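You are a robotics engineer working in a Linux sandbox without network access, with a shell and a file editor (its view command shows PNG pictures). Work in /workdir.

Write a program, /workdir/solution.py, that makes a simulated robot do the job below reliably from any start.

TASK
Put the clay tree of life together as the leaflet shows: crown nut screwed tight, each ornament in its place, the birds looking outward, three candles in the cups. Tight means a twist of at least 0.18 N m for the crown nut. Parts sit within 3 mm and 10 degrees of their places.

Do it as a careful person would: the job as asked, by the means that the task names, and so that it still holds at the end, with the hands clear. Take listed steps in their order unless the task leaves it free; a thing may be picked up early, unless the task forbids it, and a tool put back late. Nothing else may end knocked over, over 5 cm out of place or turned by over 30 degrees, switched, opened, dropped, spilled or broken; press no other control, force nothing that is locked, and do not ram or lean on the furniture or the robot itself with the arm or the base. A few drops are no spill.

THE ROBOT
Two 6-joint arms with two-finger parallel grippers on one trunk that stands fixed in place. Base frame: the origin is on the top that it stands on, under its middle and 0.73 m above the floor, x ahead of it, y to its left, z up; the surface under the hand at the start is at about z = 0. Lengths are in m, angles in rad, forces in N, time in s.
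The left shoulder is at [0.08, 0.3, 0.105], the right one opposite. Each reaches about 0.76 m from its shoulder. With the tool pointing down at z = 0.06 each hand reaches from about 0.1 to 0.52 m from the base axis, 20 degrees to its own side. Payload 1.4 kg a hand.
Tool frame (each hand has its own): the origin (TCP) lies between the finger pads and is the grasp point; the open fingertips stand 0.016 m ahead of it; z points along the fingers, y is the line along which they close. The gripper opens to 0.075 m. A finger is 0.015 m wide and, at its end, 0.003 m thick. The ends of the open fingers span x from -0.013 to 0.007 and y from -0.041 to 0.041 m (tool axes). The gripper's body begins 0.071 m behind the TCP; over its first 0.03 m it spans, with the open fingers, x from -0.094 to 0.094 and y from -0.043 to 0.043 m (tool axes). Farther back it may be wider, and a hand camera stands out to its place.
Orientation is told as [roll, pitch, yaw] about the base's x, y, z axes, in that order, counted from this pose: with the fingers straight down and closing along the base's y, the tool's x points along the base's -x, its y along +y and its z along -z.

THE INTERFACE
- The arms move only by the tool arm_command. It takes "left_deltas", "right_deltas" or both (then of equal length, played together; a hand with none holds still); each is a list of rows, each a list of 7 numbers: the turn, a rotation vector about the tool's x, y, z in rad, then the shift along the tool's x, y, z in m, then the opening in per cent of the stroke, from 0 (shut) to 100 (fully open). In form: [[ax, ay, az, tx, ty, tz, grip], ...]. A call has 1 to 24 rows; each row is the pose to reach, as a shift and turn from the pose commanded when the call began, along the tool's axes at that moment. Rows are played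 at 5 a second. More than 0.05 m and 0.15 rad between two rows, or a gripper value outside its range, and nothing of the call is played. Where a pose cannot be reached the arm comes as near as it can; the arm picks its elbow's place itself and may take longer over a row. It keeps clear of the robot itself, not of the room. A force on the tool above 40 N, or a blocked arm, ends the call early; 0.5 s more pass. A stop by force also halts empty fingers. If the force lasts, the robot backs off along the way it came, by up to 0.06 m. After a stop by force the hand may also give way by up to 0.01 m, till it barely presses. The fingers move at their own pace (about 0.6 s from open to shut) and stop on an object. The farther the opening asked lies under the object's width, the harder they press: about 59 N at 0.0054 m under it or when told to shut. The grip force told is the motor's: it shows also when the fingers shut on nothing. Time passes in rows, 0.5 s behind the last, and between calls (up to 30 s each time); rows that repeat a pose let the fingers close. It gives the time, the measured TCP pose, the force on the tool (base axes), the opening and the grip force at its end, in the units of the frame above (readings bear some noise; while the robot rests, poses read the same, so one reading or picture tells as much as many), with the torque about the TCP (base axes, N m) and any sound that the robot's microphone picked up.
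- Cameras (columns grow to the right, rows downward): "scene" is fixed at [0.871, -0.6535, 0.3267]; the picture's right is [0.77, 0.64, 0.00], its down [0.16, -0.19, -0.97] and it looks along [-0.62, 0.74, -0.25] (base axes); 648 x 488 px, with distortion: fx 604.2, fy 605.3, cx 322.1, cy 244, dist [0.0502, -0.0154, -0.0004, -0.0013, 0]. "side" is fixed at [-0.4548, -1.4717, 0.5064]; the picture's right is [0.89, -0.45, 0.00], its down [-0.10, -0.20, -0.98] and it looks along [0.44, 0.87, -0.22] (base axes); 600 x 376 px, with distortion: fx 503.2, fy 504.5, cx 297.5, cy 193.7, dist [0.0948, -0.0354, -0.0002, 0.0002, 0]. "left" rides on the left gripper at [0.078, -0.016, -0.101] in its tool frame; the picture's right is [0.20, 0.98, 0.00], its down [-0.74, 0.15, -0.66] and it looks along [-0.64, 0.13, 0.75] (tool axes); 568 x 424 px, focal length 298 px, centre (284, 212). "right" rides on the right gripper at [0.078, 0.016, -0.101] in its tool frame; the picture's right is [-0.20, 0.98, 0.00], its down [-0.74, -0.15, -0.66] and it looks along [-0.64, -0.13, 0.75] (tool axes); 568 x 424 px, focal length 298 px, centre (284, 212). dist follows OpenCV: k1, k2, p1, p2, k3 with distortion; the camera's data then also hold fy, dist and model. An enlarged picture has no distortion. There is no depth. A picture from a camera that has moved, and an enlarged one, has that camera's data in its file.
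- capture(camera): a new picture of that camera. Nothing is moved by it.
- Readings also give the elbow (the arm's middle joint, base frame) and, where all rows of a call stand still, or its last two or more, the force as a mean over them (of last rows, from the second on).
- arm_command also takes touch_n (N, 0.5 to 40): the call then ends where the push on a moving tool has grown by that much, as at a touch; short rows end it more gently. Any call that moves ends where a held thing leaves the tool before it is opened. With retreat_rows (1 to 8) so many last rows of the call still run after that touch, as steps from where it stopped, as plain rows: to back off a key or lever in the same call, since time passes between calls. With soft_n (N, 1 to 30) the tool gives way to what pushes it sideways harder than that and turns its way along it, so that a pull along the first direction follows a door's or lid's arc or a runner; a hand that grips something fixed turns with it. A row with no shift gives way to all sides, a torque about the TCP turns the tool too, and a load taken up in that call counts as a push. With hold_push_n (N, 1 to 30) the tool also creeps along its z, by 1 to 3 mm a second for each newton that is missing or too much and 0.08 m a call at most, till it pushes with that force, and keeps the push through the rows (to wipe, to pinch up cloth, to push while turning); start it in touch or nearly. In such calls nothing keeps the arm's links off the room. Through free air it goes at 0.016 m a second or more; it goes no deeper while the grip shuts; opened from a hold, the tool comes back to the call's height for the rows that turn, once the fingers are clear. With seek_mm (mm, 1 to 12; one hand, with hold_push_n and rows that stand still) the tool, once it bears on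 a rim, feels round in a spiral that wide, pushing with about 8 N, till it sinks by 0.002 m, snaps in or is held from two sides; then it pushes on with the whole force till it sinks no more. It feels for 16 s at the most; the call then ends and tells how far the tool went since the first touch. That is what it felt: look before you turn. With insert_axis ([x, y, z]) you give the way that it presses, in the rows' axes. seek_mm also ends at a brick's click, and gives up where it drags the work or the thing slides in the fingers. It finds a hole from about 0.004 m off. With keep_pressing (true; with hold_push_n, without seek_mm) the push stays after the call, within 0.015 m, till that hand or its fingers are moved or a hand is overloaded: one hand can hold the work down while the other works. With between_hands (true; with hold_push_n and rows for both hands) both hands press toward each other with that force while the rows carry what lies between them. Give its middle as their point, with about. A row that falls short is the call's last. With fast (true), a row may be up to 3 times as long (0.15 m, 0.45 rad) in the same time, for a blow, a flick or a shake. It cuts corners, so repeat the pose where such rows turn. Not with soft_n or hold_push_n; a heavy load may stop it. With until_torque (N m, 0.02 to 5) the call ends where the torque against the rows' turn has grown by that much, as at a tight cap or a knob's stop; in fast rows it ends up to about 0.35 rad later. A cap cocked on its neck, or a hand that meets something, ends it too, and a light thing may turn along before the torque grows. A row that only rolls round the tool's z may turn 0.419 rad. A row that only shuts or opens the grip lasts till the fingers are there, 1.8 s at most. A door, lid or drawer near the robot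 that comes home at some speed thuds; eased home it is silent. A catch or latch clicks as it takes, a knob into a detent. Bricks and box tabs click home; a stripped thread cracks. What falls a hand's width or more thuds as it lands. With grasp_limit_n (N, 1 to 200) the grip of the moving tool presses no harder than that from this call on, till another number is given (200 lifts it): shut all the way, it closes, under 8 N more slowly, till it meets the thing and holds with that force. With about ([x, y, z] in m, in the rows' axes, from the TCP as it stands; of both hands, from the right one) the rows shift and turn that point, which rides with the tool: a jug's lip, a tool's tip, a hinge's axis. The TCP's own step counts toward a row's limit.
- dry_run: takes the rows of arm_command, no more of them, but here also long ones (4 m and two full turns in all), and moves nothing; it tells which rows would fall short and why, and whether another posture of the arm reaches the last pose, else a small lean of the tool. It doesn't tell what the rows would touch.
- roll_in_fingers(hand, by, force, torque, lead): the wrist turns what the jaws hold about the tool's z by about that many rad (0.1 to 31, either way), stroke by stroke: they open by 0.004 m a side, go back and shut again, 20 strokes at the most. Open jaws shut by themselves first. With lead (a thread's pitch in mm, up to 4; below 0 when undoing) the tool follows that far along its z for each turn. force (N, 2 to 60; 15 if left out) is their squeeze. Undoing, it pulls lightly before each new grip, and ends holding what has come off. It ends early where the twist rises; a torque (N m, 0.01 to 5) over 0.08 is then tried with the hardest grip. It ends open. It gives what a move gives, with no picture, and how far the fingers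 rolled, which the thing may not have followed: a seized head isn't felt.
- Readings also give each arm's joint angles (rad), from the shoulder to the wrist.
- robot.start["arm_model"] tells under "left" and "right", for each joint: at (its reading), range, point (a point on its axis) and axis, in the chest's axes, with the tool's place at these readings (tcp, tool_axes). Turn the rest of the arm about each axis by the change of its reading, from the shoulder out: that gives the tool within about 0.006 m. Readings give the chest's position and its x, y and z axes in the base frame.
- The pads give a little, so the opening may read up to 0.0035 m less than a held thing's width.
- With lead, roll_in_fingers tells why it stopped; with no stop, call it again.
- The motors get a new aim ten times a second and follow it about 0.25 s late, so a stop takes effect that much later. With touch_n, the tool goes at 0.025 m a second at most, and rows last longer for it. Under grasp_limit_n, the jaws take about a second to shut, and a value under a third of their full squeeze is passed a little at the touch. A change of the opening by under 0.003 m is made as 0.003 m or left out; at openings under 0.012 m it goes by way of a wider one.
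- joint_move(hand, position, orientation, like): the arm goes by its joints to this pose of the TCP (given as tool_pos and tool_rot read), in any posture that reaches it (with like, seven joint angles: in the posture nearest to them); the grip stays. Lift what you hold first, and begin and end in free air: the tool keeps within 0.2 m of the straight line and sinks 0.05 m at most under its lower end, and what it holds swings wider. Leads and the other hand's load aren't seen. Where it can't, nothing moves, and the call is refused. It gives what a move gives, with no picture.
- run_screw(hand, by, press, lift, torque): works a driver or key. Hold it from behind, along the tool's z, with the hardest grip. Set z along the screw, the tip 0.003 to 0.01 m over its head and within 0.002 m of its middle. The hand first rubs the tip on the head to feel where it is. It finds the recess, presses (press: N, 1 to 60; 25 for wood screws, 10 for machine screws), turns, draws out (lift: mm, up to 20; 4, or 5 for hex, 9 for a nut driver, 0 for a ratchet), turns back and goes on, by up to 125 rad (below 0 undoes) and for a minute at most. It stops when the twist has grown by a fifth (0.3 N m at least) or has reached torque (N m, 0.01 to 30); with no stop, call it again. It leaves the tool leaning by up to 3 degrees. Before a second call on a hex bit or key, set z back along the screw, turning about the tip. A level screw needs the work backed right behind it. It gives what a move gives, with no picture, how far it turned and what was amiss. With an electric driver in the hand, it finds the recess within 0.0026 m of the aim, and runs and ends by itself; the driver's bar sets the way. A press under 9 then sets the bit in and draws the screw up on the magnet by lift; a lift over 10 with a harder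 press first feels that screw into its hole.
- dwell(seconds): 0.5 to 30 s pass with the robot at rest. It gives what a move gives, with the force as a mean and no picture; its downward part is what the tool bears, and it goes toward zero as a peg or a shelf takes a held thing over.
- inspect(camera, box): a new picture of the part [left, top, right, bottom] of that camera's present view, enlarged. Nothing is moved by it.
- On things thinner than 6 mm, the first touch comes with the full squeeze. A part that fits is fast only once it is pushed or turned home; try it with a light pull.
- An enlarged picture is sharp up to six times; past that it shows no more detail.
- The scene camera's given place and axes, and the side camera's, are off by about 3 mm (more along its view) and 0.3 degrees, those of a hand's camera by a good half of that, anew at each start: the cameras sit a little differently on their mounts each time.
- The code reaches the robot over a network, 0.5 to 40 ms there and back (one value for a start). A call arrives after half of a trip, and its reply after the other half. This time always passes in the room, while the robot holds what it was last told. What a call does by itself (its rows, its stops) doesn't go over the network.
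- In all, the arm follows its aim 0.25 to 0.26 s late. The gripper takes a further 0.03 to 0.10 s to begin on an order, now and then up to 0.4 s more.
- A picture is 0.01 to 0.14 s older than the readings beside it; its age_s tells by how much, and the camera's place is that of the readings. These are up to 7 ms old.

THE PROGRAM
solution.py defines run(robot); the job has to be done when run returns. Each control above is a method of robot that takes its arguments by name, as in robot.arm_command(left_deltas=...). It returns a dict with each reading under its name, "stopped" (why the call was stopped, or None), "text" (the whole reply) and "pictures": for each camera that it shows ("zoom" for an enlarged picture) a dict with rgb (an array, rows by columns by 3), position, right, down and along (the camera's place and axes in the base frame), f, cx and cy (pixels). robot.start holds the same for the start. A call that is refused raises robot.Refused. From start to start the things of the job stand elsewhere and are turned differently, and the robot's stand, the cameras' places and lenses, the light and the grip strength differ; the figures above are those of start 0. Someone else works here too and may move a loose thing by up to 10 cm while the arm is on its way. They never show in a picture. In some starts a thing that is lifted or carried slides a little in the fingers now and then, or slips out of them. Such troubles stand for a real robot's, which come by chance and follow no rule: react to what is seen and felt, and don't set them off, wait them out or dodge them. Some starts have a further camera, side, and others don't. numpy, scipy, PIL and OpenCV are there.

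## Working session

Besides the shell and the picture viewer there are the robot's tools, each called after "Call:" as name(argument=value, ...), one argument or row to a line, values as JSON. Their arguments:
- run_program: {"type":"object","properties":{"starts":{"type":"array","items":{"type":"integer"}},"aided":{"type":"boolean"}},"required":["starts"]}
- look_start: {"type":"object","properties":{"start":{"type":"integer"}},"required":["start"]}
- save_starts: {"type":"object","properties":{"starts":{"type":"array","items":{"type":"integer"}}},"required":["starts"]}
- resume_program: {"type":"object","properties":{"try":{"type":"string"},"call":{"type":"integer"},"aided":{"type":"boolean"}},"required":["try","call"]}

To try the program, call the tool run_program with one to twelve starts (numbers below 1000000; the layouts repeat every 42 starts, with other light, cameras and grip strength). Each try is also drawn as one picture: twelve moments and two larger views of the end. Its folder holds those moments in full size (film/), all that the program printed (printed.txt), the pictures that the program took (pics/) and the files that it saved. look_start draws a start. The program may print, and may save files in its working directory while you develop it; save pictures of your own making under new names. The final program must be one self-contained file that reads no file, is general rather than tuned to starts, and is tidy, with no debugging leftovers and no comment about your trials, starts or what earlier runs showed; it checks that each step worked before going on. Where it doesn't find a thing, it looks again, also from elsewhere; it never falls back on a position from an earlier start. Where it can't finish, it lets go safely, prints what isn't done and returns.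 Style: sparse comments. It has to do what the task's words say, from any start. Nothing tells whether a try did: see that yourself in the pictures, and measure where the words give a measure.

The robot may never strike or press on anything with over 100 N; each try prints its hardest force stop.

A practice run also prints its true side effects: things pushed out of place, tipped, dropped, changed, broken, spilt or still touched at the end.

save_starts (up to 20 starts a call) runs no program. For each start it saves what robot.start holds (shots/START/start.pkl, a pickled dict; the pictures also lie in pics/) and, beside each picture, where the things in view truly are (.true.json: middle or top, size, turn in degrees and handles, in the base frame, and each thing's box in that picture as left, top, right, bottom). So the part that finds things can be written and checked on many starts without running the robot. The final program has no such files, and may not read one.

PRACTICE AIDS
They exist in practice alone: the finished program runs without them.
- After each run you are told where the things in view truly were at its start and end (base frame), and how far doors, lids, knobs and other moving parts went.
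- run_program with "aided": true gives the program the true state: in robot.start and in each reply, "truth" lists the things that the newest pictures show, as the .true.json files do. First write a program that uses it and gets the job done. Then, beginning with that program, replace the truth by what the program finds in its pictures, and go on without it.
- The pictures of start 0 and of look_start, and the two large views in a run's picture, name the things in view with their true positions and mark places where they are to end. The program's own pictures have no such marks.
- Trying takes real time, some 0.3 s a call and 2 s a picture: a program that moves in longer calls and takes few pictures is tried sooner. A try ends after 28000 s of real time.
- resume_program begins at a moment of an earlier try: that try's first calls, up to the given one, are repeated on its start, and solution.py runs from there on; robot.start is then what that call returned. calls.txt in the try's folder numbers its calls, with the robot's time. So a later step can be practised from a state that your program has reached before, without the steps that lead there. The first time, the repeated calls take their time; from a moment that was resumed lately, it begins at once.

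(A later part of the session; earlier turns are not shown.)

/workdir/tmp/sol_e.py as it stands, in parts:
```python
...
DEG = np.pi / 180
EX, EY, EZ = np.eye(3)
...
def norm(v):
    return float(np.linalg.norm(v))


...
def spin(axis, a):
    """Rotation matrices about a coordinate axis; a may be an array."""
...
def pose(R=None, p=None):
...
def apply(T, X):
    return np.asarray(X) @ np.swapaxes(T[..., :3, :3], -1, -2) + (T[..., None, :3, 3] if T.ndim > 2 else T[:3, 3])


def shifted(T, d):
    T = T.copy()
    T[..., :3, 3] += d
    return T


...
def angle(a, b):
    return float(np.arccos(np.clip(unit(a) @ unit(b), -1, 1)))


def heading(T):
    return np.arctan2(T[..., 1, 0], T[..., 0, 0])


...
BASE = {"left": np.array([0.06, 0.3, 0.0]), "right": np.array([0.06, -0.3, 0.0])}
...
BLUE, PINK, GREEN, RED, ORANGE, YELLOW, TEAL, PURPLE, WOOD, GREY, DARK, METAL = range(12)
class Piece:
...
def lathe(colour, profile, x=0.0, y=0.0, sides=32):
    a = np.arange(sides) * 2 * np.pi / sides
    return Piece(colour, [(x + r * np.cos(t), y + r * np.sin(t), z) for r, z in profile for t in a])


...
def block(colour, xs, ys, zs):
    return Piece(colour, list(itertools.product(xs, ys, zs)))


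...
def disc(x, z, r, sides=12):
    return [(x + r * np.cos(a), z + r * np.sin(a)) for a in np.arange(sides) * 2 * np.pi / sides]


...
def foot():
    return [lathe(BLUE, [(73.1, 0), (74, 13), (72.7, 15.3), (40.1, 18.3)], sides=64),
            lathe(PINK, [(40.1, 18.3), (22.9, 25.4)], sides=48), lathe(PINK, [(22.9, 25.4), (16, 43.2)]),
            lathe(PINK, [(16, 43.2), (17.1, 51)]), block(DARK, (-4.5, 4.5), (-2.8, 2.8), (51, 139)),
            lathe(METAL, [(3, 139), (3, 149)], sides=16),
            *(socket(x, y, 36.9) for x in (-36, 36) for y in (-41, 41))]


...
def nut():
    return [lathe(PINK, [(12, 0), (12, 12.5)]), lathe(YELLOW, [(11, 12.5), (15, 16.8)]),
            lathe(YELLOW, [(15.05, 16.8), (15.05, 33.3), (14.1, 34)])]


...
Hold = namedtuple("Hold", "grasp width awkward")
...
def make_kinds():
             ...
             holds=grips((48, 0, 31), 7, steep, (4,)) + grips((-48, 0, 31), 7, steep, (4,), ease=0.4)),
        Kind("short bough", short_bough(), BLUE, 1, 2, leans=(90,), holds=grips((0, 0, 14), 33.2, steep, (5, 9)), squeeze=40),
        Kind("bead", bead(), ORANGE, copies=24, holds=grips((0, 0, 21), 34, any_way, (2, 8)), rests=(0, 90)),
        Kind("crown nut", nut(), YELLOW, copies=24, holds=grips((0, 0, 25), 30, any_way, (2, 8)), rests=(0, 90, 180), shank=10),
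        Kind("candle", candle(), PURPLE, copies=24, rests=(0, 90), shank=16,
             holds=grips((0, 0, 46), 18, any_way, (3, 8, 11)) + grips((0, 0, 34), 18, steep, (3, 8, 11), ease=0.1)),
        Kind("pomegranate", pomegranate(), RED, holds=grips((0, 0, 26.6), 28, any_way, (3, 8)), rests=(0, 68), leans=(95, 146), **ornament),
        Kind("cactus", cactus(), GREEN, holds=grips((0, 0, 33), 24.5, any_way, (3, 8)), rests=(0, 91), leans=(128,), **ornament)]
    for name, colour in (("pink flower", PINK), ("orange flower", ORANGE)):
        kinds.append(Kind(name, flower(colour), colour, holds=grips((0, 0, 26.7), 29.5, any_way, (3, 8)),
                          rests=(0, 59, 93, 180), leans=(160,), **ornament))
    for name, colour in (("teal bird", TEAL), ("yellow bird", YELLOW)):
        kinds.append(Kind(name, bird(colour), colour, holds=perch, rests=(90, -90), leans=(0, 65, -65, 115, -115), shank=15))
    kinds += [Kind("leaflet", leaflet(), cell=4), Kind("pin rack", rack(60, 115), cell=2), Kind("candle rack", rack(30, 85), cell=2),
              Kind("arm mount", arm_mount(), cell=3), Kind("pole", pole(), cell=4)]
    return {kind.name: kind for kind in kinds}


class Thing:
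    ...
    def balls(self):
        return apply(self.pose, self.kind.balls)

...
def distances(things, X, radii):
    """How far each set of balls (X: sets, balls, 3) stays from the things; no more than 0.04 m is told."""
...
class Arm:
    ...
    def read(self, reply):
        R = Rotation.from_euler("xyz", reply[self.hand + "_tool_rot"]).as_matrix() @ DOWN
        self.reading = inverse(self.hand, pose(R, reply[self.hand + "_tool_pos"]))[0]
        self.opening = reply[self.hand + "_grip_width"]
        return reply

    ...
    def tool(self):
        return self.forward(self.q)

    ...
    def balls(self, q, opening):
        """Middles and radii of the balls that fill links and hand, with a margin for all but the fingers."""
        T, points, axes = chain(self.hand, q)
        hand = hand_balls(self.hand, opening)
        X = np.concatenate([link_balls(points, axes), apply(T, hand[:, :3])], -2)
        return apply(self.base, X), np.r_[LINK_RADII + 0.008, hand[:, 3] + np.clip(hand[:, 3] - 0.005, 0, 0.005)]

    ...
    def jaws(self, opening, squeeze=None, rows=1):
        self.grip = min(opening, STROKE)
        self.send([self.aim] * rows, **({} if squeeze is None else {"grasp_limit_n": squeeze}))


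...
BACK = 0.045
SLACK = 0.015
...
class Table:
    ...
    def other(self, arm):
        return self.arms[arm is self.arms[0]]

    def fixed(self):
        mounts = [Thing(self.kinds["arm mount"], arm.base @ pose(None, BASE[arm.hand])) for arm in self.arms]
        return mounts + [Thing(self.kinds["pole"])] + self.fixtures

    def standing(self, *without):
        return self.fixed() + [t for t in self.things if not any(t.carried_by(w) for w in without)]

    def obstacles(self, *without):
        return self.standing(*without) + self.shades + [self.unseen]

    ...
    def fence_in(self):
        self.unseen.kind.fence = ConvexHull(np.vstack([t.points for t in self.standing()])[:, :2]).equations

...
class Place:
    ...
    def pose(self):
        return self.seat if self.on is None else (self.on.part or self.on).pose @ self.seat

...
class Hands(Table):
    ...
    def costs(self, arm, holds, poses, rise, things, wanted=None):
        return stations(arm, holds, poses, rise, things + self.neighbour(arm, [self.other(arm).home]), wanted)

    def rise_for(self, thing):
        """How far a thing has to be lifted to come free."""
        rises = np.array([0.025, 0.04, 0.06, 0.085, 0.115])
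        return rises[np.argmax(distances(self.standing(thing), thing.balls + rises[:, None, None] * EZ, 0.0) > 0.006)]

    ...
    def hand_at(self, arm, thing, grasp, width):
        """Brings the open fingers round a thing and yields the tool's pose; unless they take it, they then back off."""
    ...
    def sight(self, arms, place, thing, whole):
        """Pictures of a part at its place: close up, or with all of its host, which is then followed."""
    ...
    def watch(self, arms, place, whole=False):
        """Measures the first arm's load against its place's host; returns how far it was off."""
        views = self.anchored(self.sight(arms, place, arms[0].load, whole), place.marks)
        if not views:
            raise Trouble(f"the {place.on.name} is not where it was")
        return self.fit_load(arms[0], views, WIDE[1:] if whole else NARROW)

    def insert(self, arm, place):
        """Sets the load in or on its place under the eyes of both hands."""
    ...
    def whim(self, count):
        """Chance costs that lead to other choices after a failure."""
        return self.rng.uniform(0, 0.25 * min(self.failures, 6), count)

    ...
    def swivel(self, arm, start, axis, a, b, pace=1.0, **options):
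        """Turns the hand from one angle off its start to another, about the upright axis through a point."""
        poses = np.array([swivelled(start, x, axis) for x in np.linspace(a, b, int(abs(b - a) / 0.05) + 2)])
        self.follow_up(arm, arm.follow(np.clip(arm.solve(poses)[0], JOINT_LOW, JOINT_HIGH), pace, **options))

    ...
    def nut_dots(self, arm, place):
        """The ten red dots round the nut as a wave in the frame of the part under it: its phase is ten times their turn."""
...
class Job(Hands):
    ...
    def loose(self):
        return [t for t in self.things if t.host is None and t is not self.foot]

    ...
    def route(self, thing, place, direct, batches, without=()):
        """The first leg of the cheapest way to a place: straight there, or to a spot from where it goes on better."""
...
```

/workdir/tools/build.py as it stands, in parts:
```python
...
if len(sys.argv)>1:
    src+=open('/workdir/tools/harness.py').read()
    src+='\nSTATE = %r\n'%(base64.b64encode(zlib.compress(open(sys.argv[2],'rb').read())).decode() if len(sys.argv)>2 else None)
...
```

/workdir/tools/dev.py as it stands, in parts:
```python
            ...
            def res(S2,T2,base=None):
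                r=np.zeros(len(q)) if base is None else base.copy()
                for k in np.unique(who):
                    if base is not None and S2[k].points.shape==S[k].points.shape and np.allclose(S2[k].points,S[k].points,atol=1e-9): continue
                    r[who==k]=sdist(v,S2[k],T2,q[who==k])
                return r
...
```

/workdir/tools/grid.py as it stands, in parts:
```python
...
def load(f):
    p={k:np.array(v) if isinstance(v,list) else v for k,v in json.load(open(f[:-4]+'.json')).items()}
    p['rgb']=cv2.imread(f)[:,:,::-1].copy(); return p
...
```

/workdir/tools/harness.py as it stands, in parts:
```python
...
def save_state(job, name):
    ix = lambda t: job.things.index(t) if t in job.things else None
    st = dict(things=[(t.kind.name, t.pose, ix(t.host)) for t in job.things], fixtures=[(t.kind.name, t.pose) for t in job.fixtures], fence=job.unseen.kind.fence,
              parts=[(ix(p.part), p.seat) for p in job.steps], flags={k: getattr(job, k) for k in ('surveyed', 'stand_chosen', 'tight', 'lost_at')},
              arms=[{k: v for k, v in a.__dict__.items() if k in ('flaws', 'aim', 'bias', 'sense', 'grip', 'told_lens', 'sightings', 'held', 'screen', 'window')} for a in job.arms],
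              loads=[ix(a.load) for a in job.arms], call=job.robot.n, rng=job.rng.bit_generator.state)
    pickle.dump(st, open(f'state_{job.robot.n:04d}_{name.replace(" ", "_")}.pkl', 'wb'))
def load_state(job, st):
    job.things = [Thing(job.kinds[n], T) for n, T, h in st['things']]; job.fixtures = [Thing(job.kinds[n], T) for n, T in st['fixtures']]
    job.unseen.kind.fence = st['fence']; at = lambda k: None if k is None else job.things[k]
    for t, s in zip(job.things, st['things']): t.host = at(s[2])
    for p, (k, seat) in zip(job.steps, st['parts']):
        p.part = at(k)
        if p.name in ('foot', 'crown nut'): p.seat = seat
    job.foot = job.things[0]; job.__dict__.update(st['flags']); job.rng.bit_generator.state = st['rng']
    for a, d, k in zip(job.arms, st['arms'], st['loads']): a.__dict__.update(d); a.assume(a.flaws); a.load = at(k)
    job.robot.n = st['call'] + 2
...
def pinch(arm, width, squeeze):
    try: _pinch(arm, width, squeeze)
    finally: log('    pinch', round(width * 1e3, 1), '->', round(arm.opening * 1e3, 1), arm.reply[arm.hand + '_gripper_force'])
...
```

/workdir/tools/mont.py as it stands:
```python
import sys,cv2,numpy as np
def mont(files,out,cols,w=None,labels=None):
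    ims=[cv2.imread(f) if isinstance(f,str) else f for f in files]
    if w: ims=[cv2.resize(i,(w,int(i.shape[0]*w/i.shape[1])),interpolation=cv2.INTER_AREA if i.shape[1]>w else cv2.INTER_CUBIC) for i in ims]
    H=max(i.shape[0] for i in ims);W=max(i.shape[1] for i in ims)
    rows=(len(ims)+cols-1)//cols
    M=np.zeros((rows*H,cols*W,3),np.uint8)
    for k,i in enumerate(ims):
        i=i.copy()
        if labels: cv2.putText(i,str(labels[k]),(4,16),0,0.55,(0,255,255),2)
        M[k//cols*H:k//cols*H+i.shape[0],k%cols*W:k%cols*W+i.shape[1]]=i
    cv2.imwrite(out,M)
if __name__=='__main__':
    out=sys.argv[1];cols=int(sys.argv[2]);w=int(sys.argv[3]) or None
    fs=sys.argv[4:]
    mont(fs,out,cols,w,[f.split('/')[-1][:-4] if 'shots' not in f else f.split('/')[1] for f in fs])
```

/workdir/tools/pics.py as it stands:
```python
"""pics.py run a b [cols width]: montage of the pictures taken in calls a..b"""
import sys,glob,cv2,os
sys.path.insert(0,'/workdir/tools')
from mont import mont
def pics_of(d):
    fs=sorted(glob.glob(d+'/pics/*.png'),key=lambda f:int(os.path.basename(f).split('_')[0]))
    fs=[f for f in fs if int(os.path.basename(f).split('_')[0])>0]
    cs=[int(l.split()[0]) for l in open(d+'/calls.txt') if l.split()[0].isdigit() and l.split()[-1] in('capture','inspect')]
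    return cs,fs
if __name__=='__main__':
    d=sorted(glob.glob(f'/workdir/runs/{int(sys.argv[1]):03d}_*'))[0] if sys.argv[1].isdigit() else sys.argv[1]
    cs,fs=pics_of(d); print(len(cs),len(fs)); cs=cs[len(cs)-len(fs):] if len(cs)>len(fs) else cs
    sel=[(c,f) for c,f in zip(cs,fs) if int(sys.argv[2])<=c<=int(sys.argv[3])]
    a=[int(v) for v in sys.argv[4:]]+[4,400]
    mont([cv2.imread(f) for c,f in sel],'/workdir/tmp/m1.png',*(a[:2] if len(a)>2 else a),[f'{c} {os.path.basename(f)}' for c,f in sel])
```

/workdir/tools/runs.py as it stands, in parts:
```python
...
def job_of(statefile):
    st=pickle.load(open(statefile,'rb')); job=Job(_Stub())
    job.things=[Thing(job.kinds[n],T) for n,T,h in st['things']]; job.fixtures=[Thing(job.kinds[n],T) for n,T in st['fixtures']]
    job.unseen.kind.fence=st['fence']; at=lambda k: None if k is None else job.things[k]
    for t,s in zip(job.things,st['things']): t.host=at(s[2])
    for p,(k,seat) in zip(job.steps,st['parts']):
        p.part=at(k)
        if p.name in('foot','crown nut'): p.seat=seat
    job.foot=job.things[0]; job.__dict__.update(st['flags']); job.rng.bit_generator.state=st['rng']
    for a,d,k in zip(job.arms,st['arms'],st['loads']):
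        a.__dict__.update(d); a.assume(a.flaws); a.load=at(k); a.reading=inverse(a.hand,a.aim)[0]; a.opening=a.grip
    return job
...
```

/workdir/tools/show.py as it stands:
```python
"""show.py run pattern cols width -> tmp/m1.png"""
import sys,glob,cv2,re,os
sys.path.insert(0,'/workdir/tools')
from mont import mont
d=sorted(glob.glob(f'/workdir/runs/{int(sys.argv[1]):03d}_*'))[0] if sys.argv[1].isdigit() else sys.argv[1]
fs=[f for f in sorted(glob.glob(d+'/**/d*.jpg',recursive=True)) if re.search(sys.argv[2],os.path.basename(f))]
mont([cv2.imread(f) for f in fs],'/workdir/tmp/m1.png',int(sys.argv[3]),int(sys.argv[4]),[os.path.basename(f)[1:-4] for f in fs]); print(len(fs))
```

```bash
cd /workdir; sed -n '/^FILL yellow bird/,/^RECOVER/p' runs/029_start55/log.txt | cut -c1-200 | head -60; python - <<'E'
import pickle,numpy as np
for s in range(0,42,2):
    S=pickle.load(open(f'/workdir/shots/{s}/start.pkl','rb'))['pictures']
    print(s,[(k,np.round(S[k]['position'],2).tolist(),round(S[k]['f'])) for k in S if k in('scene','side')])
E
```

```text
FILL yellow bird [call 889 t 1245 real 2225]
  carry yellow bird [375.6 -65.5   7.2] tilt 90 right cost 7.29 w 14.0 in part 90 on table 0 -> free spot [ 152.3 -224.7    7.2] [call 889 t 1245 real 2226]
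       locate yellow bird 1 0.85 deg [-0.1  0.5 -0.6] mm [ 1.6 -1.2  0.8] d365 c892
       locate yellow bird 2 0.75 deg [ 0.1 -0.  -0.1] mm [ 0.7 -0.5  0.5] d366 c894
       locate yellow bird 2 0.75 deg [ 0.3 -0.2  0.2] mm [-0.   0.5 -0.8] d367 c896
    pinch 14.0 -> 12.9 22.5
    bear 25.0 off [ 0.  -0.8 -1. ] tilt 0.2 F [0.1, 1.3, -1.1] w 12.9
       fit_load yellow bird 1 0.77 deg [ 1.1 -0.3  2.3] mm [-0.5  1.1  1. ] d368 c899
    set_down [call 899 t 1258 real 2237]
       fit_load yellow bird 1 0.75 deg [ 0.1  0.3 -0.3] mm [1.1 1.1 0.1] d369 c901
    bear 7.0 off [-0.6 -0.4  0.8] tilt 0.2 F [-0.4, -0.2, 0.2] w 12.9
   !! STOP 903 stopped in row 4 (right hand): the force on the tool changed by as much as was asked; the commanded pose now lies on the row's line, as far along as the tool got
    search [call 905 t 1268 real 2247]
      370 rec1 yellow bird 0.84 [ 157.5 -246.4    7.5] tilt 90 low 0.3
      371 rec2 yellow bird 0.86 [ 158.3 -246.7    9.1] tilt 89 low 1.9
   searched: missing [] unsure [] [call 912 t 1282 real 2258]
FILL yellow bird [call 912 t 1282 real 2258]
  carry yellow bird [ 158.3 -246.7    7.2] tilt 90 right cost 3.12 w 8.6 in part 83 on table 10 -> yellow bird [228.1 224.4 138.7] [call 912 t 1282 real 2258]
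       locate yellow bird 1 0.76 deg [-0.1 -0.9  0.2] mm [-0.1  0.4  1.2] d372 c915
       locate yellow bird 2 0.68 deg [ 0.2 -0.1  0.3] mm [0.5 0.4 0.2] d373 c917
       locate yellow bird 2 0.66 deg [-0.5  0.1 -0.1] mm [ 0.3 -0.3 -0.6] d374 c919
    pinch 8.6 -> 8.8 36.5
    bear 25.0 off [ 0.3  0.7 -0.4] tilt 0.1 F [0.1, -0.2, -1.1] w 8.8
       fit_load yellow bird 1 0.64 deg [-0.1  0.3 -0.1] mm [0.2 0.7 0. ] d375 c922
    insert [call 922 t 1296 real 2271]
    post 1 [ -13.3 -124.1   -1. ] own [ -13.3 -124.1   -1. ] [call 924 t 1302 real 2281]
       follow_host short bough 1 0.66 deg [ 0.   0.  -0.2] mm [0.  0.5 0.4]  c925
       anchored short bough 1 0.64 deg [ 0. -0. -0.] mm [0.1 0.4 1. ]  c925
       fit_load yellow bird 1 0.52 deg [6.1 0.2 4.2] mm [0.8 1.9 1.6] d376 c925
    load off 4.8
    bear 18.5 off [0.  1.2 1.4] tilt 0.6 F [-0.7, -0.3, -0.3] w 8.8
       anchored short bough 1 0.53 deg [ 0.1 -0.   0.1] mm [-0.3 -1.1  0.1]  c927
       fit_load yellow bird 1 0.45 deg [-1.3 -0.2 -0.9] mm [1.5 1.6 1.5] d377 c927
    bear 18.5 off [ 1.4 -0.3 -1.6] tilt 0.6 F [0.4, 1.8, -0.1] w 8.8
       anchored short bough 1 0.49 deg [ 0.  -0.1 -0. ] mm [2.2 0.7 1. ]  c929
       fit_load yellow bird 1 0.52 deg [4.6 0.1 1.5] mm [-0.6  3.5  1.9] d378 c929
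    load off 5.8
    bear 18.5 off [-0.8  0.5  0.2] tilt 0.3 F [0.1, -1.5, -0.5] w 8.8
       anchored short bough 1 0.57 deg [ 0.1 -0.   0.1] mm [ 0.2 -0.3  0.4]  c931
       fit_load yellow bird 1 0.51 deg [ 0.7  0.1 -1. ] mm [3.4 1.8 1.4] d379 c931
    load off 4.1
    bear 18.5 off [-0.3 -0.2 -0.9] tilt 0.3 F [0.8, 1.3, -0.4] w 8.8
       anchored short bough 1 0.54 deg [ 0.1 -0.1  0.1] mm [0.2 0.3 1. ]  c933
       fit_load yellow bird 1 0.52 deg [-0.   0.1 -0.3] mm [ 1.  -0.1  0.3] d380 c933
    bear 17.0 off [0.5 0.3 1.6] tilt 0.2 F [-0.4, -2.3, -1.2] w 8.8
    descend [call 937 t 1313 real 2302]
    bear 10.0 off [ 0.6 -0.4 -0.5] tilt 0.2 F [0.4, 0.8, 1.6] w 8.8
       anchored short bough 1 0.55 deg [ 0.  -0.1  0.1] mm [ 1.7 -0.5  0.1]  c939
       fit_load yellow bird 1 0.55 deg [1.2 0.2 0.7] mm [-0.6  1.7  2.2] d381 c939
    bear -1.0 off [1.3 0.4 3.7] tilt 0.8 F [-2.4, -3.1, 2.8] w 8.8
       follow_host short bough 1 0.64 deg [-0.   0.   1.1] mm [-0.7 -1.   0.4]  c943
       anchored short bough 1 0.57 deg [-0.1  0.   0.3] mm [-0.2 -0.8  0.8]  c943
       sits yellow bird 1 0.0 deg [-0.1  0.3 -0.9] mm [ 0.7  0.  -3.5] d382 c943
  !! TROUBLE Trouble the yellow bird is not seen on its seat ['fill', 'carry', 'insert', 'verify'] [call 943 t 1318 real 2314]
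RECOVER yellow bird [call 943 t 1318 real 2314]
FILL yellow bird [call 981 t 1393 real 2379]
  carry yellow bird [  8.4 127.8   7.2] tilt 90 left cost 7.66 w 28.0 in part 90 on table 0 -> free spot [ 185.1 -106.3    7.2] [call 981 t 1393 real 2382]
       locate yellow bird 1 0.77 deg [-1. -0. -0.] mm [-1.6 -2.3  2.2] d392 c985
       locate yellow bird 2 0.67 deg [-0.3 -0.2  0.4] mm [ 1.   0.1 -0. ] d393 c987
       locate yellow bird 2 0.69 deg [-0.2  0.5  0.2] mm [-0.5  0.3  0.3] d394 c989
0 [('scene', [0.87, -0.65, 0.33], 604), ('side', [-0.45, -1.47, 0.51], 503)]
2 [('scene', [0.09, 0.13, 1.12], 444), ('side', [0.92, -0.34, 0.54], 496)]
4 [('scene', [-0.09, -0.04, 1.41], 645), ('side', [-0.28, 0.71, 0.42], 458)]
6 [('scene', [-0.07, -0.2, 1.04], 445), ('side', [-0.07, -1.09, 0.69], 503)]
8 [('scene', [0.06, -0.06, 1.13], 519), ('side', [0.65, 0.89, 0.39], 503)]
10 [('scene', [0.53, 0.26, 1.48], 535), ('side', [-0.08, 1.2, 0.55], 503)]
12 [('scene', [-0.13, 0.36, 1.43], 645), ('side', [-0.33, -0.69, 0.36], 480)]
14 [('scene', [0.11, -0.1, 1.1], 430), ('side', [-0.14, 1.23, 0.56], 503)]
16 [('scene', [-0.33, 0.6, 1.26], 645), ('side', [0.04, 0.98, 0.39], 436)]
18 [('scene', [-0.01, -0.24, 1.09], 438), ('side', [-0.42, -0.63, 0.51], 503)]
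20 [('scene', [-0.07, -0.18, 1.41], 645), ('side', [-0.6, 1.47, 0.83], 503)]
22 [('scene', [0.09, -0.2, 1.13], 534), ('side', [-0.25, -1.25, 0.43], 503)]
24 [('scene', [1.12, 0.31, 1.13], 645), ('side', [-0.29, -0.65, 0.4], 503)]
26 [('scene', [0.08, 0.02, 1.14], 424), ('side', [-0.02, -0.81, 0.42], 503)]
28 [('scene', [0.07, 0.28, 1.1], 540), ('side', [-0.04, 1.01, 0.38], 503)]
30 [('scene', [0.46, -1.76, 0.52], 645), ('side', [0.06, -0.11, 1.16], 417)]
32 [('scene', [-0.16, 0.05, 1.08], 524), ('side', [-0.21, -1.26, 0.46], 503)]
34 [('scene', [-0.0, -0.02, 1.13], 529), ('side', [-0.49, 0.99, 0.72], 503)]
36 [('scene', [0.12, -0.02, 1.06], 423), ('side', [0.84, 0.79, 0.51], 446)]
38 [('scene', [0.57, -0.09, 1.07], 547), ('side', [-0.51, -1.54, 0.58], 503)]
40 [('scene', [-0.01, -0.18, 1.08], 593), ('side', [0.18, -0.98, 0.4], 503)]
```

```bash
cd /workdir; python tools/show.py runs/029_start55 'd037[5-9]|d038[0-2]' 4 400
```

```text
8
```

View /workdir/tmp/m1.png

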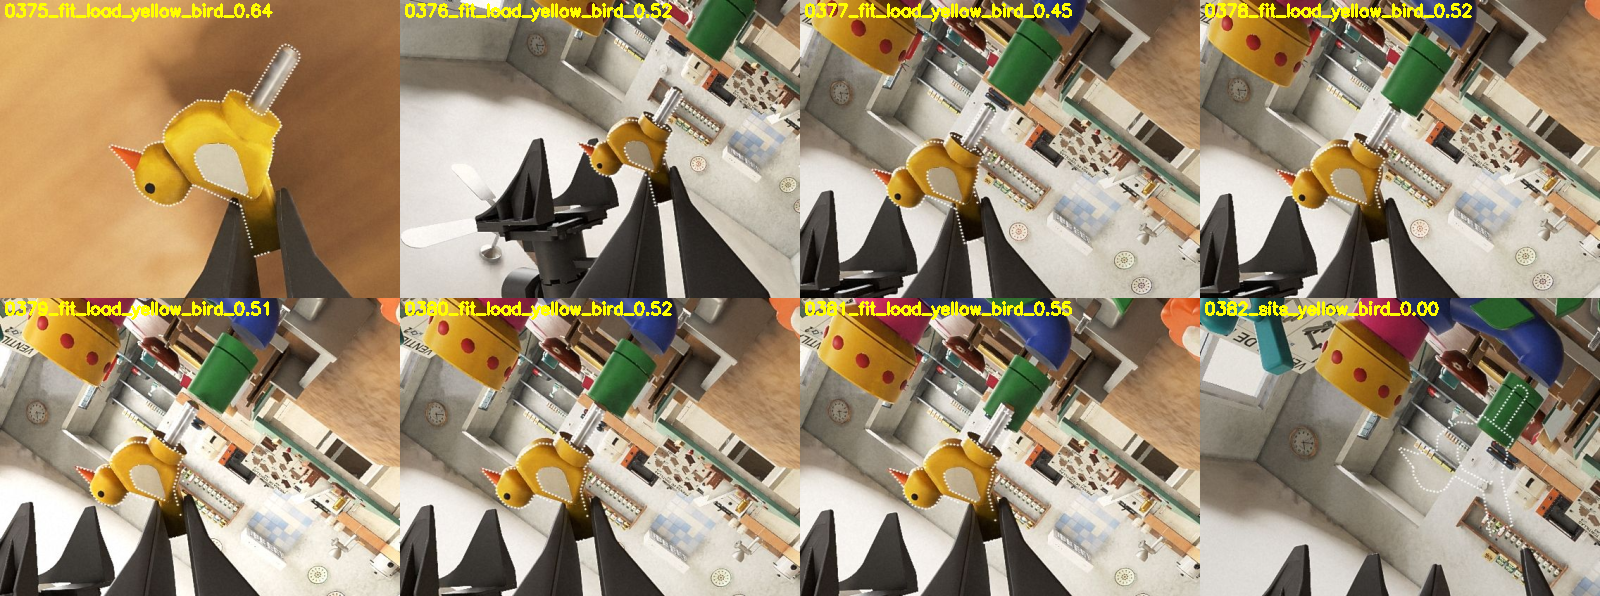

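```bash
cd /workdir; grep -n -A7 "carry cactus" runs/029_start44/log.txt | cut -c1-200 | head -70; grep -n "calib\|learn foot" runs/029_start44/log.txt | cut -c1-150 | tail -44
```

```text
188:  carry cactus [122.8 400.2  27.1] tilt 0 left cost 1.39 w 24.5 in part 0 on table 0 -> back left cactus [350.7  52.8  21.6] [call 226 t 348 real 367]
189-       locate cactus 1 0.8 deg [ 0.4 -0.2 -0. ] mm [ 2.8 -0.2 -1.8] d97 c229
190-       locate cactus 2 0.72 deg [-0.   0.4  0. ] mm [ 1.  -0.1 -0.8] d98 c232
191-       locate cactus 2 0.74 deg [-0.1 -0.2 -0. ] mm [ 0.1 -0.5  1. ] d99 c235
192-    pinch 24.5 -> 24.1 22.2
193-    bear 25.0 off [1.5 1.1 1.9] tilt 0.5 F [-0.3, -0.3, -0.9] w 24.1
194-       fit_load cactus 1 0.74 deg [0.4 0.1 0. ] mm [-0.7  0.9  0.2] d100 c240
195-    insert [call 240 t 369 real 386]
--
217:  carry cactus [189.9 214.1  12.6] tilt 91 right cost 8.06 w 36.00000000000001 in part 70 on table 30 -> free spot [143.8  50.7  13.3] [call 259 t 390 real 433]
218-       locate cactus 1 0.52 deg [ 0.5 -1.4 -4.6] mm [ 4.2  0.1 -2.1] d109 c262
219-       locate cactus 2 0.36 deg [ 0.4 -0.8 -4.5] mm [ 4.2  1.2 -1.3] d110 c265
220-       locate cactus 2 0.46 deg [-0.5  1.6  5.2] mm [ 6.1  3.9 -1.9] d111 c268
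221-  !! TROUBLE Trouble the fingers did not close as they should ['fill', 'carry', 'take', 'pinch', 'pinch'] [call 271 t 422 real 460]
222-    pinch 36.0 -> 21.1 21.8
223-RECOVER back right cactus [call 273 t 424 real 462]
224-    find_foot [call 278 t 433 real 470]
--
229:  carry cactus [204.4 219.2  12.5] tilt 91 right cost 7.96 w 50.0 in part 97 on table 31 -> free spot [ 198.2 -299.7   13.3] [call 283 t 439 real 494]
230-       locate cactus 1 0.24 deg [ 0.6 -4.5 18.8] mm [-11.9  -6.2  -0.2] d113 c286
231-  !! TROUBLE Trouble the cactus is not where it was ['carry', 'take', '__enter__', 'hand_at', 'locate'] [call 286 t 464 real 513]
232-RECOVER back right cactus [call 286 t 464 real 513]
233-    find_foot [call 290 t 472 real 519]
234-      disc 0.82 [312.  16.   0.]
235-      disc 0.84 [312.  16.   0.]
236-       spot_foot foot 1 0.65 deg [0.  0.1 0.2] mm [ 0.2 -0.1 -0.2] d114 c295
--
242:  carry cactus [188.  209.9  12.7] tilt 91 right cost 5.54 w 24.5 in part 50 on table 41 -> back right cactus [350.7 -19.2  21.6] [call 302 t 490 real 545]
243-       locate cactus 1 0.24 deg [-0.3  0.2  3.7] mm [-6.9 -9.5  0.3] d117 c305
244-  !! TROUBLE Trouble the cactus is not where it was ['carry', 'take', '__enter__', 'hand_at', 'locate'] [call 305 t 503 real 554]
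245-RECOVER back right cactus [call 305 t 503 real 554]
246-    find_foot [call 310 t 512 real 560]
247-      disc 0.82 [304.  16.   0.]
248-       spot_foot foot 1 0.67 deg [ 0.1  0.1 -0. ] mm [ 0.1 -0.2 -0.2] d118 c313
249-    search [call 313 t 515 real 565]
--
254:  carry cactus [189.3 209.9  12.6] tilt 91 right cost 8.37 w 26.000000000000004 in part 61 on table 30 -> free spot [ 232. -298.   15.] [call 319 t 525 real 587]
255-       locate cactus 1 0.79 deg [ 0.3 -0.4 -0.3] mm [ 1.5 -0.6 -0.9] d121 c322
256-       locate cactus 2 0.69 deg [ 0.2 -0.3 -0.1] mm [ 1.6 -0.8 -0.1] d122 c325
257-       locate cactus 2 0.46 deg [-0.3  0.4 -0.2] mm [ 0.8 -1.2 -1.4] d123 c329
258-    pinch 26.0 -> 24.1 21.4
259-    bear 25.0 off [-0.5  0.5 -2.7] tilt 0.1 F [0.0, -0.1, -1.4] w 24.1
260-       fit_load cactus 1 0.37 deg [-4.   5.9 -4.2] mm [ 2.1  0.  -2.9] d124 c332
261-    load off 4.0
--
270:  carry cactus [ 231.9 -261.3   12.8] tilt 91 right cost 3.98 w 24.5 in part 60 on table 31 -> back right cactus [350.7 -19.2  21.6] [call 344 t 573 real 634]
271-       locate cactus 1 0.79 deg [-0.  -0.   0.2] mm [-2.7 -2.5  2. ] d128 c346
272-       locate cactus 2 0.71 deg [ 0.2  0.1 -0.2] mm [-0.1 -1.  -0.2] d129 c349
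273-       locate cactus 2 0.77 deg [ 0.2  0.  -0.1] mm [-0.2 -0.1 -0.2] d130 c351
274-    pinch 24.5 -> 23.7 22.9
275-    bear 25.0 off [ 2.4  2.8 -1.7] tilt 0.6 F [0.0, 0.5, -0.4] w 23.7
276-       fit_load cactus 1 0.76 deg [ 0.1  0.  -0.4] mm [0.3 0.4 0.6] d131 c354
277-    insert [call 354 t 585 real 645]
13:       learn foot 1 0.8 deg [-1.   2.2  0.6] mm [ 4.3  3.1 -5.1] d2 c25
14:      calib left 1 worst 0.1 [275.9  75.5  -0. ]
15:       learn foot 1 0.8 deg [0.1 0.8 0. ] mm [-1.7 -4.8  1.4] d3 c28
16:      calib left 2 worst 0.8 [274.3  75.6  -0. ]
17:       learn foot 1 0.7 deg [ 0.2 -0.1  0.1] mm [-1.7  1.6 -0.1] d4 c30
18:      calib left 3 worst 1.2 [273.7  74.1  -0. ]
19:       learn foot 1 0.72 deg [ 0.1 -0.2  0.1] mm [ 0.1 -0.9  0.8] d5 c33
20:      calib left 4 worst 1.1 [273.7  74.2  -0. ]
21:       learn foot 1 0.8 deg [ 0.  -0.  -0.4] mm [-0.5 -1.3  0.2] d6 c36
22:      calib left 5 worst 1.8 [273.5  74.1  -0. ]
23:       learn foot 1 0.77 deg [ 0.2  0.3 -0. ] mm [ 0.3 -0.3 -0.1] d7 c38
24:      calib left 6 worst 1.7 [273.2  74.1  -0. ]
25:       learn foot 1 0.83 deg [ 2.7  0.2 -0.2] mm [-7.9  6.9  3.2] d8 c41
26:      calib right 1 worst 0.3 [273.2  74.1  -0. ]
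27:       learn foot 1 0.77 deg [-0.4 -0.2 -0.1] mm [0.5 2.5 6.7] d9 c44
28:      calib right 2 worst 1.1 [273.2  74.1  -0. ]
29:       learn foot 1 0.77 deg [ 0.6  0.5 -0.3] mm [ 2.4  1.2 -0.1] d10 c46
30:      calib right 3 worst 1.8 [273.2  74.1  -0. ]
31:       learn foot 1 0.77 deg [ 0.2 -0.   0. ] mm [ 1.4 -1.   0.9] d11 c49
32:      calib right 4 worst 2.0 [273.2  74.1  -0. ]
33:       learn foot 1 0.81 deg [-0.3 -0.5 -0. ] mm [-1.2  0.5  1.3] d12 c52
34:      calib right 5 worst 2.7 [273.2  74.1  -0. ]
35:       learn foot 1 0.76 deg [-0.3 -0.  -0.1] mm [-0.  -1.  -0.9] d13 c55
36:      calib right 6 worst 2.5 [273.2  74.1  -0. ]
37:       learn foot 1 0.74 deg [-0.2 -0.   0. ] mm [-0.8  0.2 -0.6] d14 c58
38:      calib left 7 worst 1.8 [273.2  74.1  -0. ]
102:       learn foot 1 0.78 deg [-0.  -0.2 -0.2] mm [-0.6  0.1 -0.1] d60 c140
103:      calib left 8 worst 1.8 [310.   16.6   0. ]
104:       learn foot 1 0.76 deg [ 0.  -0.1  0.1] mm [ 0.5  0.8 -0.1] d61 c142
105:      calib left 9 worst 1.8 [310.1  17.   -0. ]
106:       learn foot 1 0.8 deg [-0.2  0.1 -0. ] mm [-1.1 -0.5  0.6] d62 c145
107:      calib left 10 worst 1.9 [309.7  16.8  -0. ]
108:       learn foot 1 0.7 deg [ 0.1  0.1 -0.1] mm [ 0.2  0.3 -1.1] d63 c149
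109:      calib right 7 worst 2.4 [309.7  16.8  -0. ]
110:       learn foot 1 0.79 deg [-0.1  0.3  0.2] mm [-0.6  1.  -1.2] d64 c152
111:      calib right 8 worst 2.4 [309.7  16.8  -0. ]
112:       learn foot 1 0.78 deg [-0.  -0.  -0.4] mm [ 1.3 -1.2 -1.1] d65 c154
113:      calib right 9 worst 2.8 [309.7  16.8  -0. ]
114:       learn foot 1 0.71 deg [-0.2 -0.  -0.1] mm [-0.4 -0.5 -0.1] d66 c158
115:      calib left 11 worst 1.8 [309.7  16.8   0. ]
```

```bash
cd /workdir; python tools/show.py runs/029_start44 'd0109|d011[0137]|d012[1-4]' 5 320
```

```text
9
```

View /workdir/tmp/m1.png

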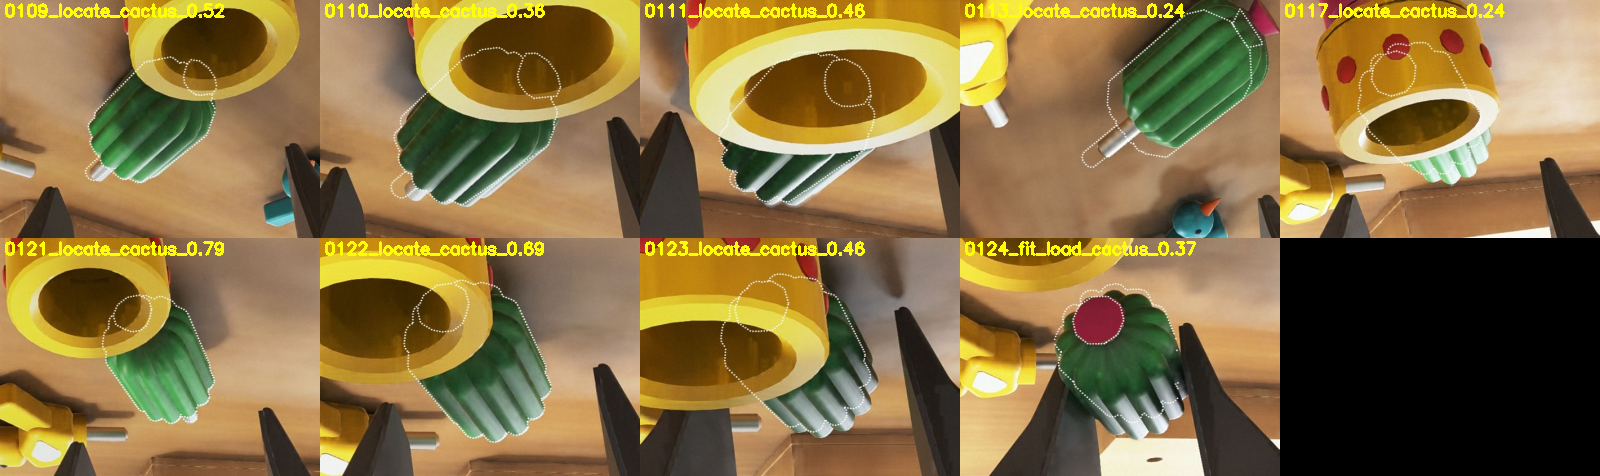

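```bash
cd /workdir; cp -r src tmp/src_029; cat > tmp/e1.py <<'E'
import sys; sys.path.insert(0,'tools'); from ed import sub
sub('b','''    return [block(DARK, (-37, 37), (-100, 100), (0, 8)), lathe(DARK, [(45, 0), (45, 70), (55, 80), (55, 145)], sides=12)]''',
'''    plate = [(-100, 0), (100, 0), (100, 22), (45, 70), (-45, 70), (-100, 22)]
    return [Piece(DARK, [(x, y, z) for x in (-37, 37) for y, z in plate]), lathe(DARK, [(45, 0), (45, 70), (55, 80), (55, 145)], sides=12)]''')
sub('d','[(80, -s * 16, -108, 20)]','[(84, -s * 17, -109, 23)]')
# line of sight and exits
sub('f','''def stations(arm, holds, poses, rise, things, wanted=None):
    """For each hold and each pose of a part, the cost of taking it there and lifting it by rise, or the reverse."""''',
'''def stations(arm, holds, poses, away, things, wanted=None):
    """For each hold and each pose of a part, the cost of taking it there and shifting it away, or the reverse."""''')
sub('f','shifted(tools, rise * EZ)]','shifted(tools, away)]')
sub('f','''    return np.where(clear > 0.0005, cost + 3 * np.maximum(reach - 0.42, 0), np.inf)''',
'''    ok, sight = clear > 0.0005, np.linspace(0.35, 1, 6)[:, None] * arm.lens[:3, 3]
    cost[ok] += 150 * np.maximum(0.012 - distances(things, apply(tools[ok], np.vstack([sight, sight - sight[:, 2:] * BACK / sight[-1, 2] * EZ])), 0.0), 0)
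    return np.where(ok, cost + 3 * np.maximum(reach - 0.42, 0), np.inf)''')
sub('h','''    def costs(self, arm, holds, poses, rise, things, wanted=None):
        return stations(arm, holds, poses, rise, things''','''    def costs(self, arm, holds, poses, away, things, wanted=None):
        return stations(arm, holds, poses, away, things''')
sub('h','''    def bear(self''','''    def exits(self, thing):
        """Shifts that set a thing free: straight up, or sideways where the tree hangs over it."""
        def free(away, things, start=0 * EZ):
            clear = distances(things, thing.balls + start + np.linspace(0, 1, 10)[:, None, None] * away, 0.0)
            return clear.min() > min(clear[0], 0.005) - 0.0015

        up, tree = self.rise_for(thing) * EZ, [t for t in self.standing(thing) if t.host]
        if free(up, tree):
            return [up]
        sideways = np.c_[disc(0, 0, 0.055), np.full(12, 0.006)]
        return [d for d in sideways if free(d, self.standing(thing)) and free(up, tree, d)] or [up]

    def bear(self''')
sub('h','''        rise = self.rise_for(thing)
        with self.hand_at(arm, thing, grasp, width) as goal:''','''        hold, things = [Hold(grasp, width, 0)], self.obstacles(thing)
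        away = min(self.exits(thing), key=lambda d: self.costs(arm, hold, thing.pose[None], d, things).min())
        with self.hand_at(arm, thing, grasp, width) as goal:''')
sub('h','''        self.bear(arm, thing.pose, rise, 0.5)
''','''        self.bear(arm, thing.pose, away[2], 0.5)
        if away[:2].any():
            self.bear(arm, shifted(thing.pose, away), -away[2])
''')
sub('h','''poses, rise, self.obstacles(arm.load))[0]''','''poses, rise * EZ, self.obstacles(arm.load))[0]''')
sub('h','''@ yaws, sink, things)''','''@ yaws, sink * EZ, things)''')
sub('i','''        taking = np.array([self.costs(arm, holds, thing.pose @ kind.copies, self.rise_for(thing), things) for arm in self.arms])''',
'''        taking = np.min([[self.costs(arm, holds, thing.pose @ kind.copies, away, things) for arm in self.arms]
                         for away in self.exits(thing)], 0)''')
sub('i','''ways, place.rise, later) + extra).min(1) for arm in self.arms])
''','''ways, place.rise * EZ, later) + extra).min(1) for arm in self.arms])
        put += [[self.unwatched(arm, place.pose[:3, 3]) * bool(place.on)] for arm in self.arms]
''')
sub('i','poses, 0.025, later, w)','poses, 0.025 * EZ, later, w)')
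sub('i','thing.kind.copies, 0.025, things)','thing.kind.copies, 0.025 * EZ, things)')
sub('h','''    def post(self''','''    def unwatched(self, arm, point):
        """The cost of working at a point too near to the other arm's base for that arm to watch."""
        return np.clip(50 * (0.33 - norm((point - BASE[self.other(arm).hand])[:2])), 0, 2.5)

    def post(self''')
sub('h','''            merit = np.where(steps != 0, 2 * (done - abs(wanted)) + (done == abs(wanted)) - worst, -np.inf)
''','''            merit = np.where(steps != 0, 2 * (done - abs(wanted)) + (done == abs(wanted)) - worst, -np.inf)
            merit -= 0.5 * self.unwatched(arm, thing.centre)
''')
# single view
sub('h','''        down = tool[:3, :3] @ unit''','''        if len(views) == 1:
            unmoved = self.fit(views, thing, 50 * belief, reaches)
            fit = unmoved if unmoved.score > fit.score - 0.08 else fit
        down = tool[:3, :3] @ unit''')
sub('g','thing.kind.radius + 0.08, thing), reaches)','thing.kind.radius + 0.11, thing), reaches)')
# fence
sub('f','''        self.floor, self.fence = -1.0, None

    def beyond(self, X):
        return (X[..., :2] @ self.fence[:, :2].T + self.fence[:, 2]).max(-1)
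''','''        self.floor, self.fence = -1.0, None
''')
sub('f','''0.6 * (0.06 - self.beyond(X))''','''0.6 * (0.06 - beyond(self.fence, X))''')
sub('f','''class Unseen:''','''def beyond(hull, X):
    """How far points lie outside a convex outline on the table."""
    return (X[..., :2] @ hull.equations[:, :2].T + hull.equations[:, 2]).max(-1)


class Unseen:''')
sub('g','''        self.unseen.kind.fence = ConvexHull(np.vstack([t.points for t in self.standing()])[:, :2]).equations
''','''        """The yard is the part of the table that the kit is known to have to itself; the fence takes in the robot too."""
        points = [t.points[:, :2] for t in self.things + self.fixtures]
        self.yard = ConvexHull(np.vstack(points + ([self.yard.points[self.yard.vertices]] if self.yard else [])))
        self.unseen.kind.fence = ConvexHull(np.vstack([self.yard.points] + [t.points[:, :2] for t in self.fixed()]))
''')
sub('g','''        self.glances, self.lost_at = [], self.foot.centre''','''        self.glances, self.lost_at, self.yard = [], self.foot.centre, None''')
sub('i','(self.unseen.kind.beyond(X).max(1) < -0.02)','(beyond(self.yard, X).max(1) < 0.01)')
sub('i','''np.mgrid[0.18:0.42:0.012, -0.18:0.181:0.012, -120:-59:15]''','''np.mgrid[0.18:0.42:0.012, -0.42:0.421:0.012, -120:-59:15]''')
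sub('i','''        cost = ((x - 0.29) / 0.11) ** 4 + (y / 0.13) ** 2 + ((heading(stands) + np.pi / 2) / 0.7) ** 2 + moved + self.whim(len(x))
''','''        cost = ((x - 0.3) / 0.11) ** 4 + np.hypot(y, 0.1) / 0.08 + ((heading(stands) + np.pi / 2) / 0.7) ** 2 + moved + self.whim(len(x))
        cost += 15 * np.maximum(0.35 - cdist(stands[:, :3, 3], list(BASE.values())).min(1), 0)
''')
sub('i','''        for thing in self.loose():
            upright''','''        cost += 100 * np.maximum(beyond(self.yard, np.hstack([rim, boughs])).max(1) - 0.01, 0)
        for thing in self.loose():
            upright''')
# tightening
sub('h','''                arm.jaws(width + SLACK)
                self.swivel(arm, start, axis, by, 0)
''','''                arm.jaws(width + SLACK)
                self.swivel(arm, shifted(start, nut.pose[:3, 3] - axis), nut.pose[:3, 3], by, 0)
''')
sub('h','''        """One stroke in short steps with the hardest grip, bearing down so that the foot holds on the table.
        Tells whether the nut has come to a stand on its thread, so that the fingers slip or the tree turns along."""''',
'''        """One stroke in short steps. Once the nut lags behind a light grip, the hardest one takes over and bears down, so
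        that the foot holds on the table. Tells whether the nut then stands, so that the fingers slip or the tree turns along."""''')
sub('h','''        self.pinch(arm, width, 200)
        dots, twist, stands = self.nut_dots(arm, place), 0.0, 0
''','''        self.pinch(arm, width, 10)
        dots, twist, stands, hard = self.nut_dots(arm, place), 0.0, 0, False
''')
sub('h','''shifted(start, -0.006 * EZ), axis, a, b''','''shifted(start, -(0.006 if hard else 0.003) * EZ), axis, a, b''')
sub('h','''                stands += abs(np.angle(dots / before)) / 10 < 0.4 * (a - b) if clear else torque > 0.3
                if stands >= (2 if twist > 0.28 else 4):
                    return True
''','''                share = abs(np.angle(dots / before)) / 10 / (a - b) if clear else 0.5 * (torque < 0.3)
                stands += hard and share < 0.4
                if stands >= (2 if twist > 0.28 else 4):
                    return True
                if share < 0.6 and not hard:
                    hard = True
                    self.pinch(arm, width, 200)
''')
E
python tmp/e1.py
python - <<'E'
import re
p='/workdir/tools/harness.py'; s=open(p).read()
s=s.replace("fence=job.unseen.kind.fence,","yard=job.yard and job.yard.points,")
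s=s.replace("    job.unseen.kind.fence = st['fence']; at =","    job.yard = ConvexHull(st['yard']) if st.get('yard') is not None else None; job.fence_in(); at =")
open(p,'w').write(s)
p='/workdir/tools/runs.py'; s=open(p).read()
s=s.replace("    job.unseen.kind.fence=st['fence']; at=","    job.yard = ConvexHull(st['yard']) if st.get('yard') is not None else None; job.fence_in(); at=")
open(p,'w').write(s)
E
grep -n "fence\|yard" tools/*.py | cut -c1-150; cat > tmp/t3.py <<'E'
exec(open('tools/dev.py').read()); exec(open('tools/runs.py').read())
import time
job=job_of('runs/029_start76/state_0473_fill_bead.pkl')
b=[t for t in job.things if t.kind.name=='bead'][0]; print(b.centre, job.exits(b))
for batches in (0,4):
    t=time.time(); leg=job.route(b,job.named['bead'],True,batches); print(leg.cost,leg.arm.hand,leg.end.name,(b.pose@leg.grasp)[:3,2],time.time()-t)
E
python tmp/t3.py
```

```text
tools/harness.py:32:    st = dict(things=[(t.kind.name, t.pose, ix(t.host)) for t in job.things], fixtures=[(t.kind.name, t.pose) for t in job.fixture
tools/harness.py:39:    job.yard = ConvexHull(st['yard']) if st.get('yard') is not None else None; job.fence_in(); at = lambda k: None if k is None el
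tools/runs.py:12:    job.yard = ConvexHull(st['yard']) if st.get('yard') is not None else None; job.fence_in(); at=lambda k: None if k is None else jo
[ 0.24 -0.09  0.02] [array([0.06, 0.  , 0.01]), array([-0.05,  0.03,  0.01]), array([-0.06,  0.  ,  0.01]), array([-0.05, -0.03,  0.01]), array([-0.03, -0.05,  0.01])]
10.871885479593022 right bead [ 0.5   0.03 -0.87] 0.44916582107543945
5.871553612700708 right free spot [ 0.5   0.03 -0.87] 1.6361067295074463
```

```bash
cd /workdir; cat > tmp/t4.py <<'E'
exec(open('tools/dev.py').read()); exec(open('tools/runs.py').read())
import time
rng=np.random.default_rng(0); bad=[]
run=sys.argv[1]
for name in ('pink flower','bead','short bough','crown nut','teal bird','left candle'):
    f=sorted(glob.glob(f'{run}/state_*_fill_{name.replace(" ","_")}.pkl'))[0]
    job=job_of(f); place=job.named[name]; b=[t for t in job.things if t.kind is place.kind and t.host is None][0]
    n=0; res=[]
    while n<25:
        r,a=rng.uniform(0.08,0.19),rng.uniform(0,2*np.pi)
        rest=b.kind.rests[rng.integers(len(b.kind.rests))] if b.kind.pinned and rng.random()<0.5 else b.kind.rests[0]
        b.pose=pose(spin(2,rng.uniform(0,6.3)),job.foot.pose[:3,3]+[r*np.cos(a),r*np.sin(a),0])@rest
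        if distances(job.standing(b),b.balls[None],0.)[0]<0.008: continue
        loc=apply(inv(job.foot.pose),b.centre)
        if abs(loc[1])>0.06 and n>8: continue
        n+=1; keep=job.things; job.things=[t for t in job.things if t.host or t is b or t is job.foot]
        leg=job.route(b,place,True,2); job.things=keep; res.append(leg.cost)
        if not np.isfinite(leg.cost): print('   ',name,(loc*1e3).round(),'tilt',round(angle(b.pose[:3,2],EZ)/DEG),'exits',len(job.exits(b)),job.exits(b)[0]); bad.append((f,name,b.pose))
    print(name,np.round(res,1))
pickle.dump(bad,open('tmp/bad.pkl','wb'))
E
time python tmp/t4.py runs/029_start44
```

```text
    pink flower [-108.   12.   18.] tilt 0 exits 7 [0.06 0.   0.01]
pink flower [ 3.5  2.3 19.7  1.4  5.7  0.9  5.8  1.1  6.2  6.5  1.6  2.4  inf  5.2  3.6  2.9 20.1  2.2  6.3  6.8 20.4  5.7  7.   2.7  3.6]
bead [1.2 2.9 1.2 1.1 1.1 1.1 1.1 1.6 1.7 3.  5.9 1.9 2.9 3.3 4.9 2.9 2.9 2.6 2.3 2.9 2.3 7.2 2.  5.2 2.9]
    short bough [-112.   -6.   21.] tilt 0 exits 1 [0.   0.   0.12]
    short bough [-134.   14.   21.] tilt 0 exits 2 [0.06 0.   0.01]
    short bough [-101.   -7.   21.] tilt 0 exits 1 [0.   0.   0.12]
    short bough [-117.    8.   21.] tilt 0 exits 3 [0.05 0.03 0.01]
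    short bough [-176.   55.   21.] tilt 0 exits 1 [0.   0.   0.03]
    short bough [-87.  48.  21.] tilt 0 exits 4 [0.06 0.   0.01]
short bough [1.4 1.4 1.6 1.6 2.5 5.2 4.6 1.5 2.5 5.7 inf inf 5.1 inf 4.2 4.4 4.5 4.  inf 6.  inf 6.8 4.8 inf 8.6]
crown nut [2.  1.4 0.8 0.8 1.  0.9 1.  0.8 0.8 2.  2.7 3.2 1.9 2.5 2.3 1.6 1.3 2.7 2.6 2.1 2.7 2.5 3.5 3.7 3. ]
    teal bird [-123.  -12.    7.] tilt 90 exits 1 [0.   0.   0.03]
teal bird [ 3.5  3.9  3.6  7.5  3.3  7.3  3.2  7.7  3.3  7.4  8.9  3.6 16.6  5.7  9.5  9.8  3.2  7.9  3.4 10.2  9.6  3.1  6.3  3.3  inf]
    left candle [-104.   26.   34.] tilt 0 exits 1 [0.   0.   0.03]
left candle [0.7 0.9 1.5 0.7 0.9 0.7 0.7 1.2 1.2 2.5 1.6 1.3 1.6 3.4 4.4 2.3 inf 1.9 4.1 1.7 1.2 2.9 2.7 1.9 3.6]
real	5m29.710s
user	7m52.114s
sys	0m31.001s
```

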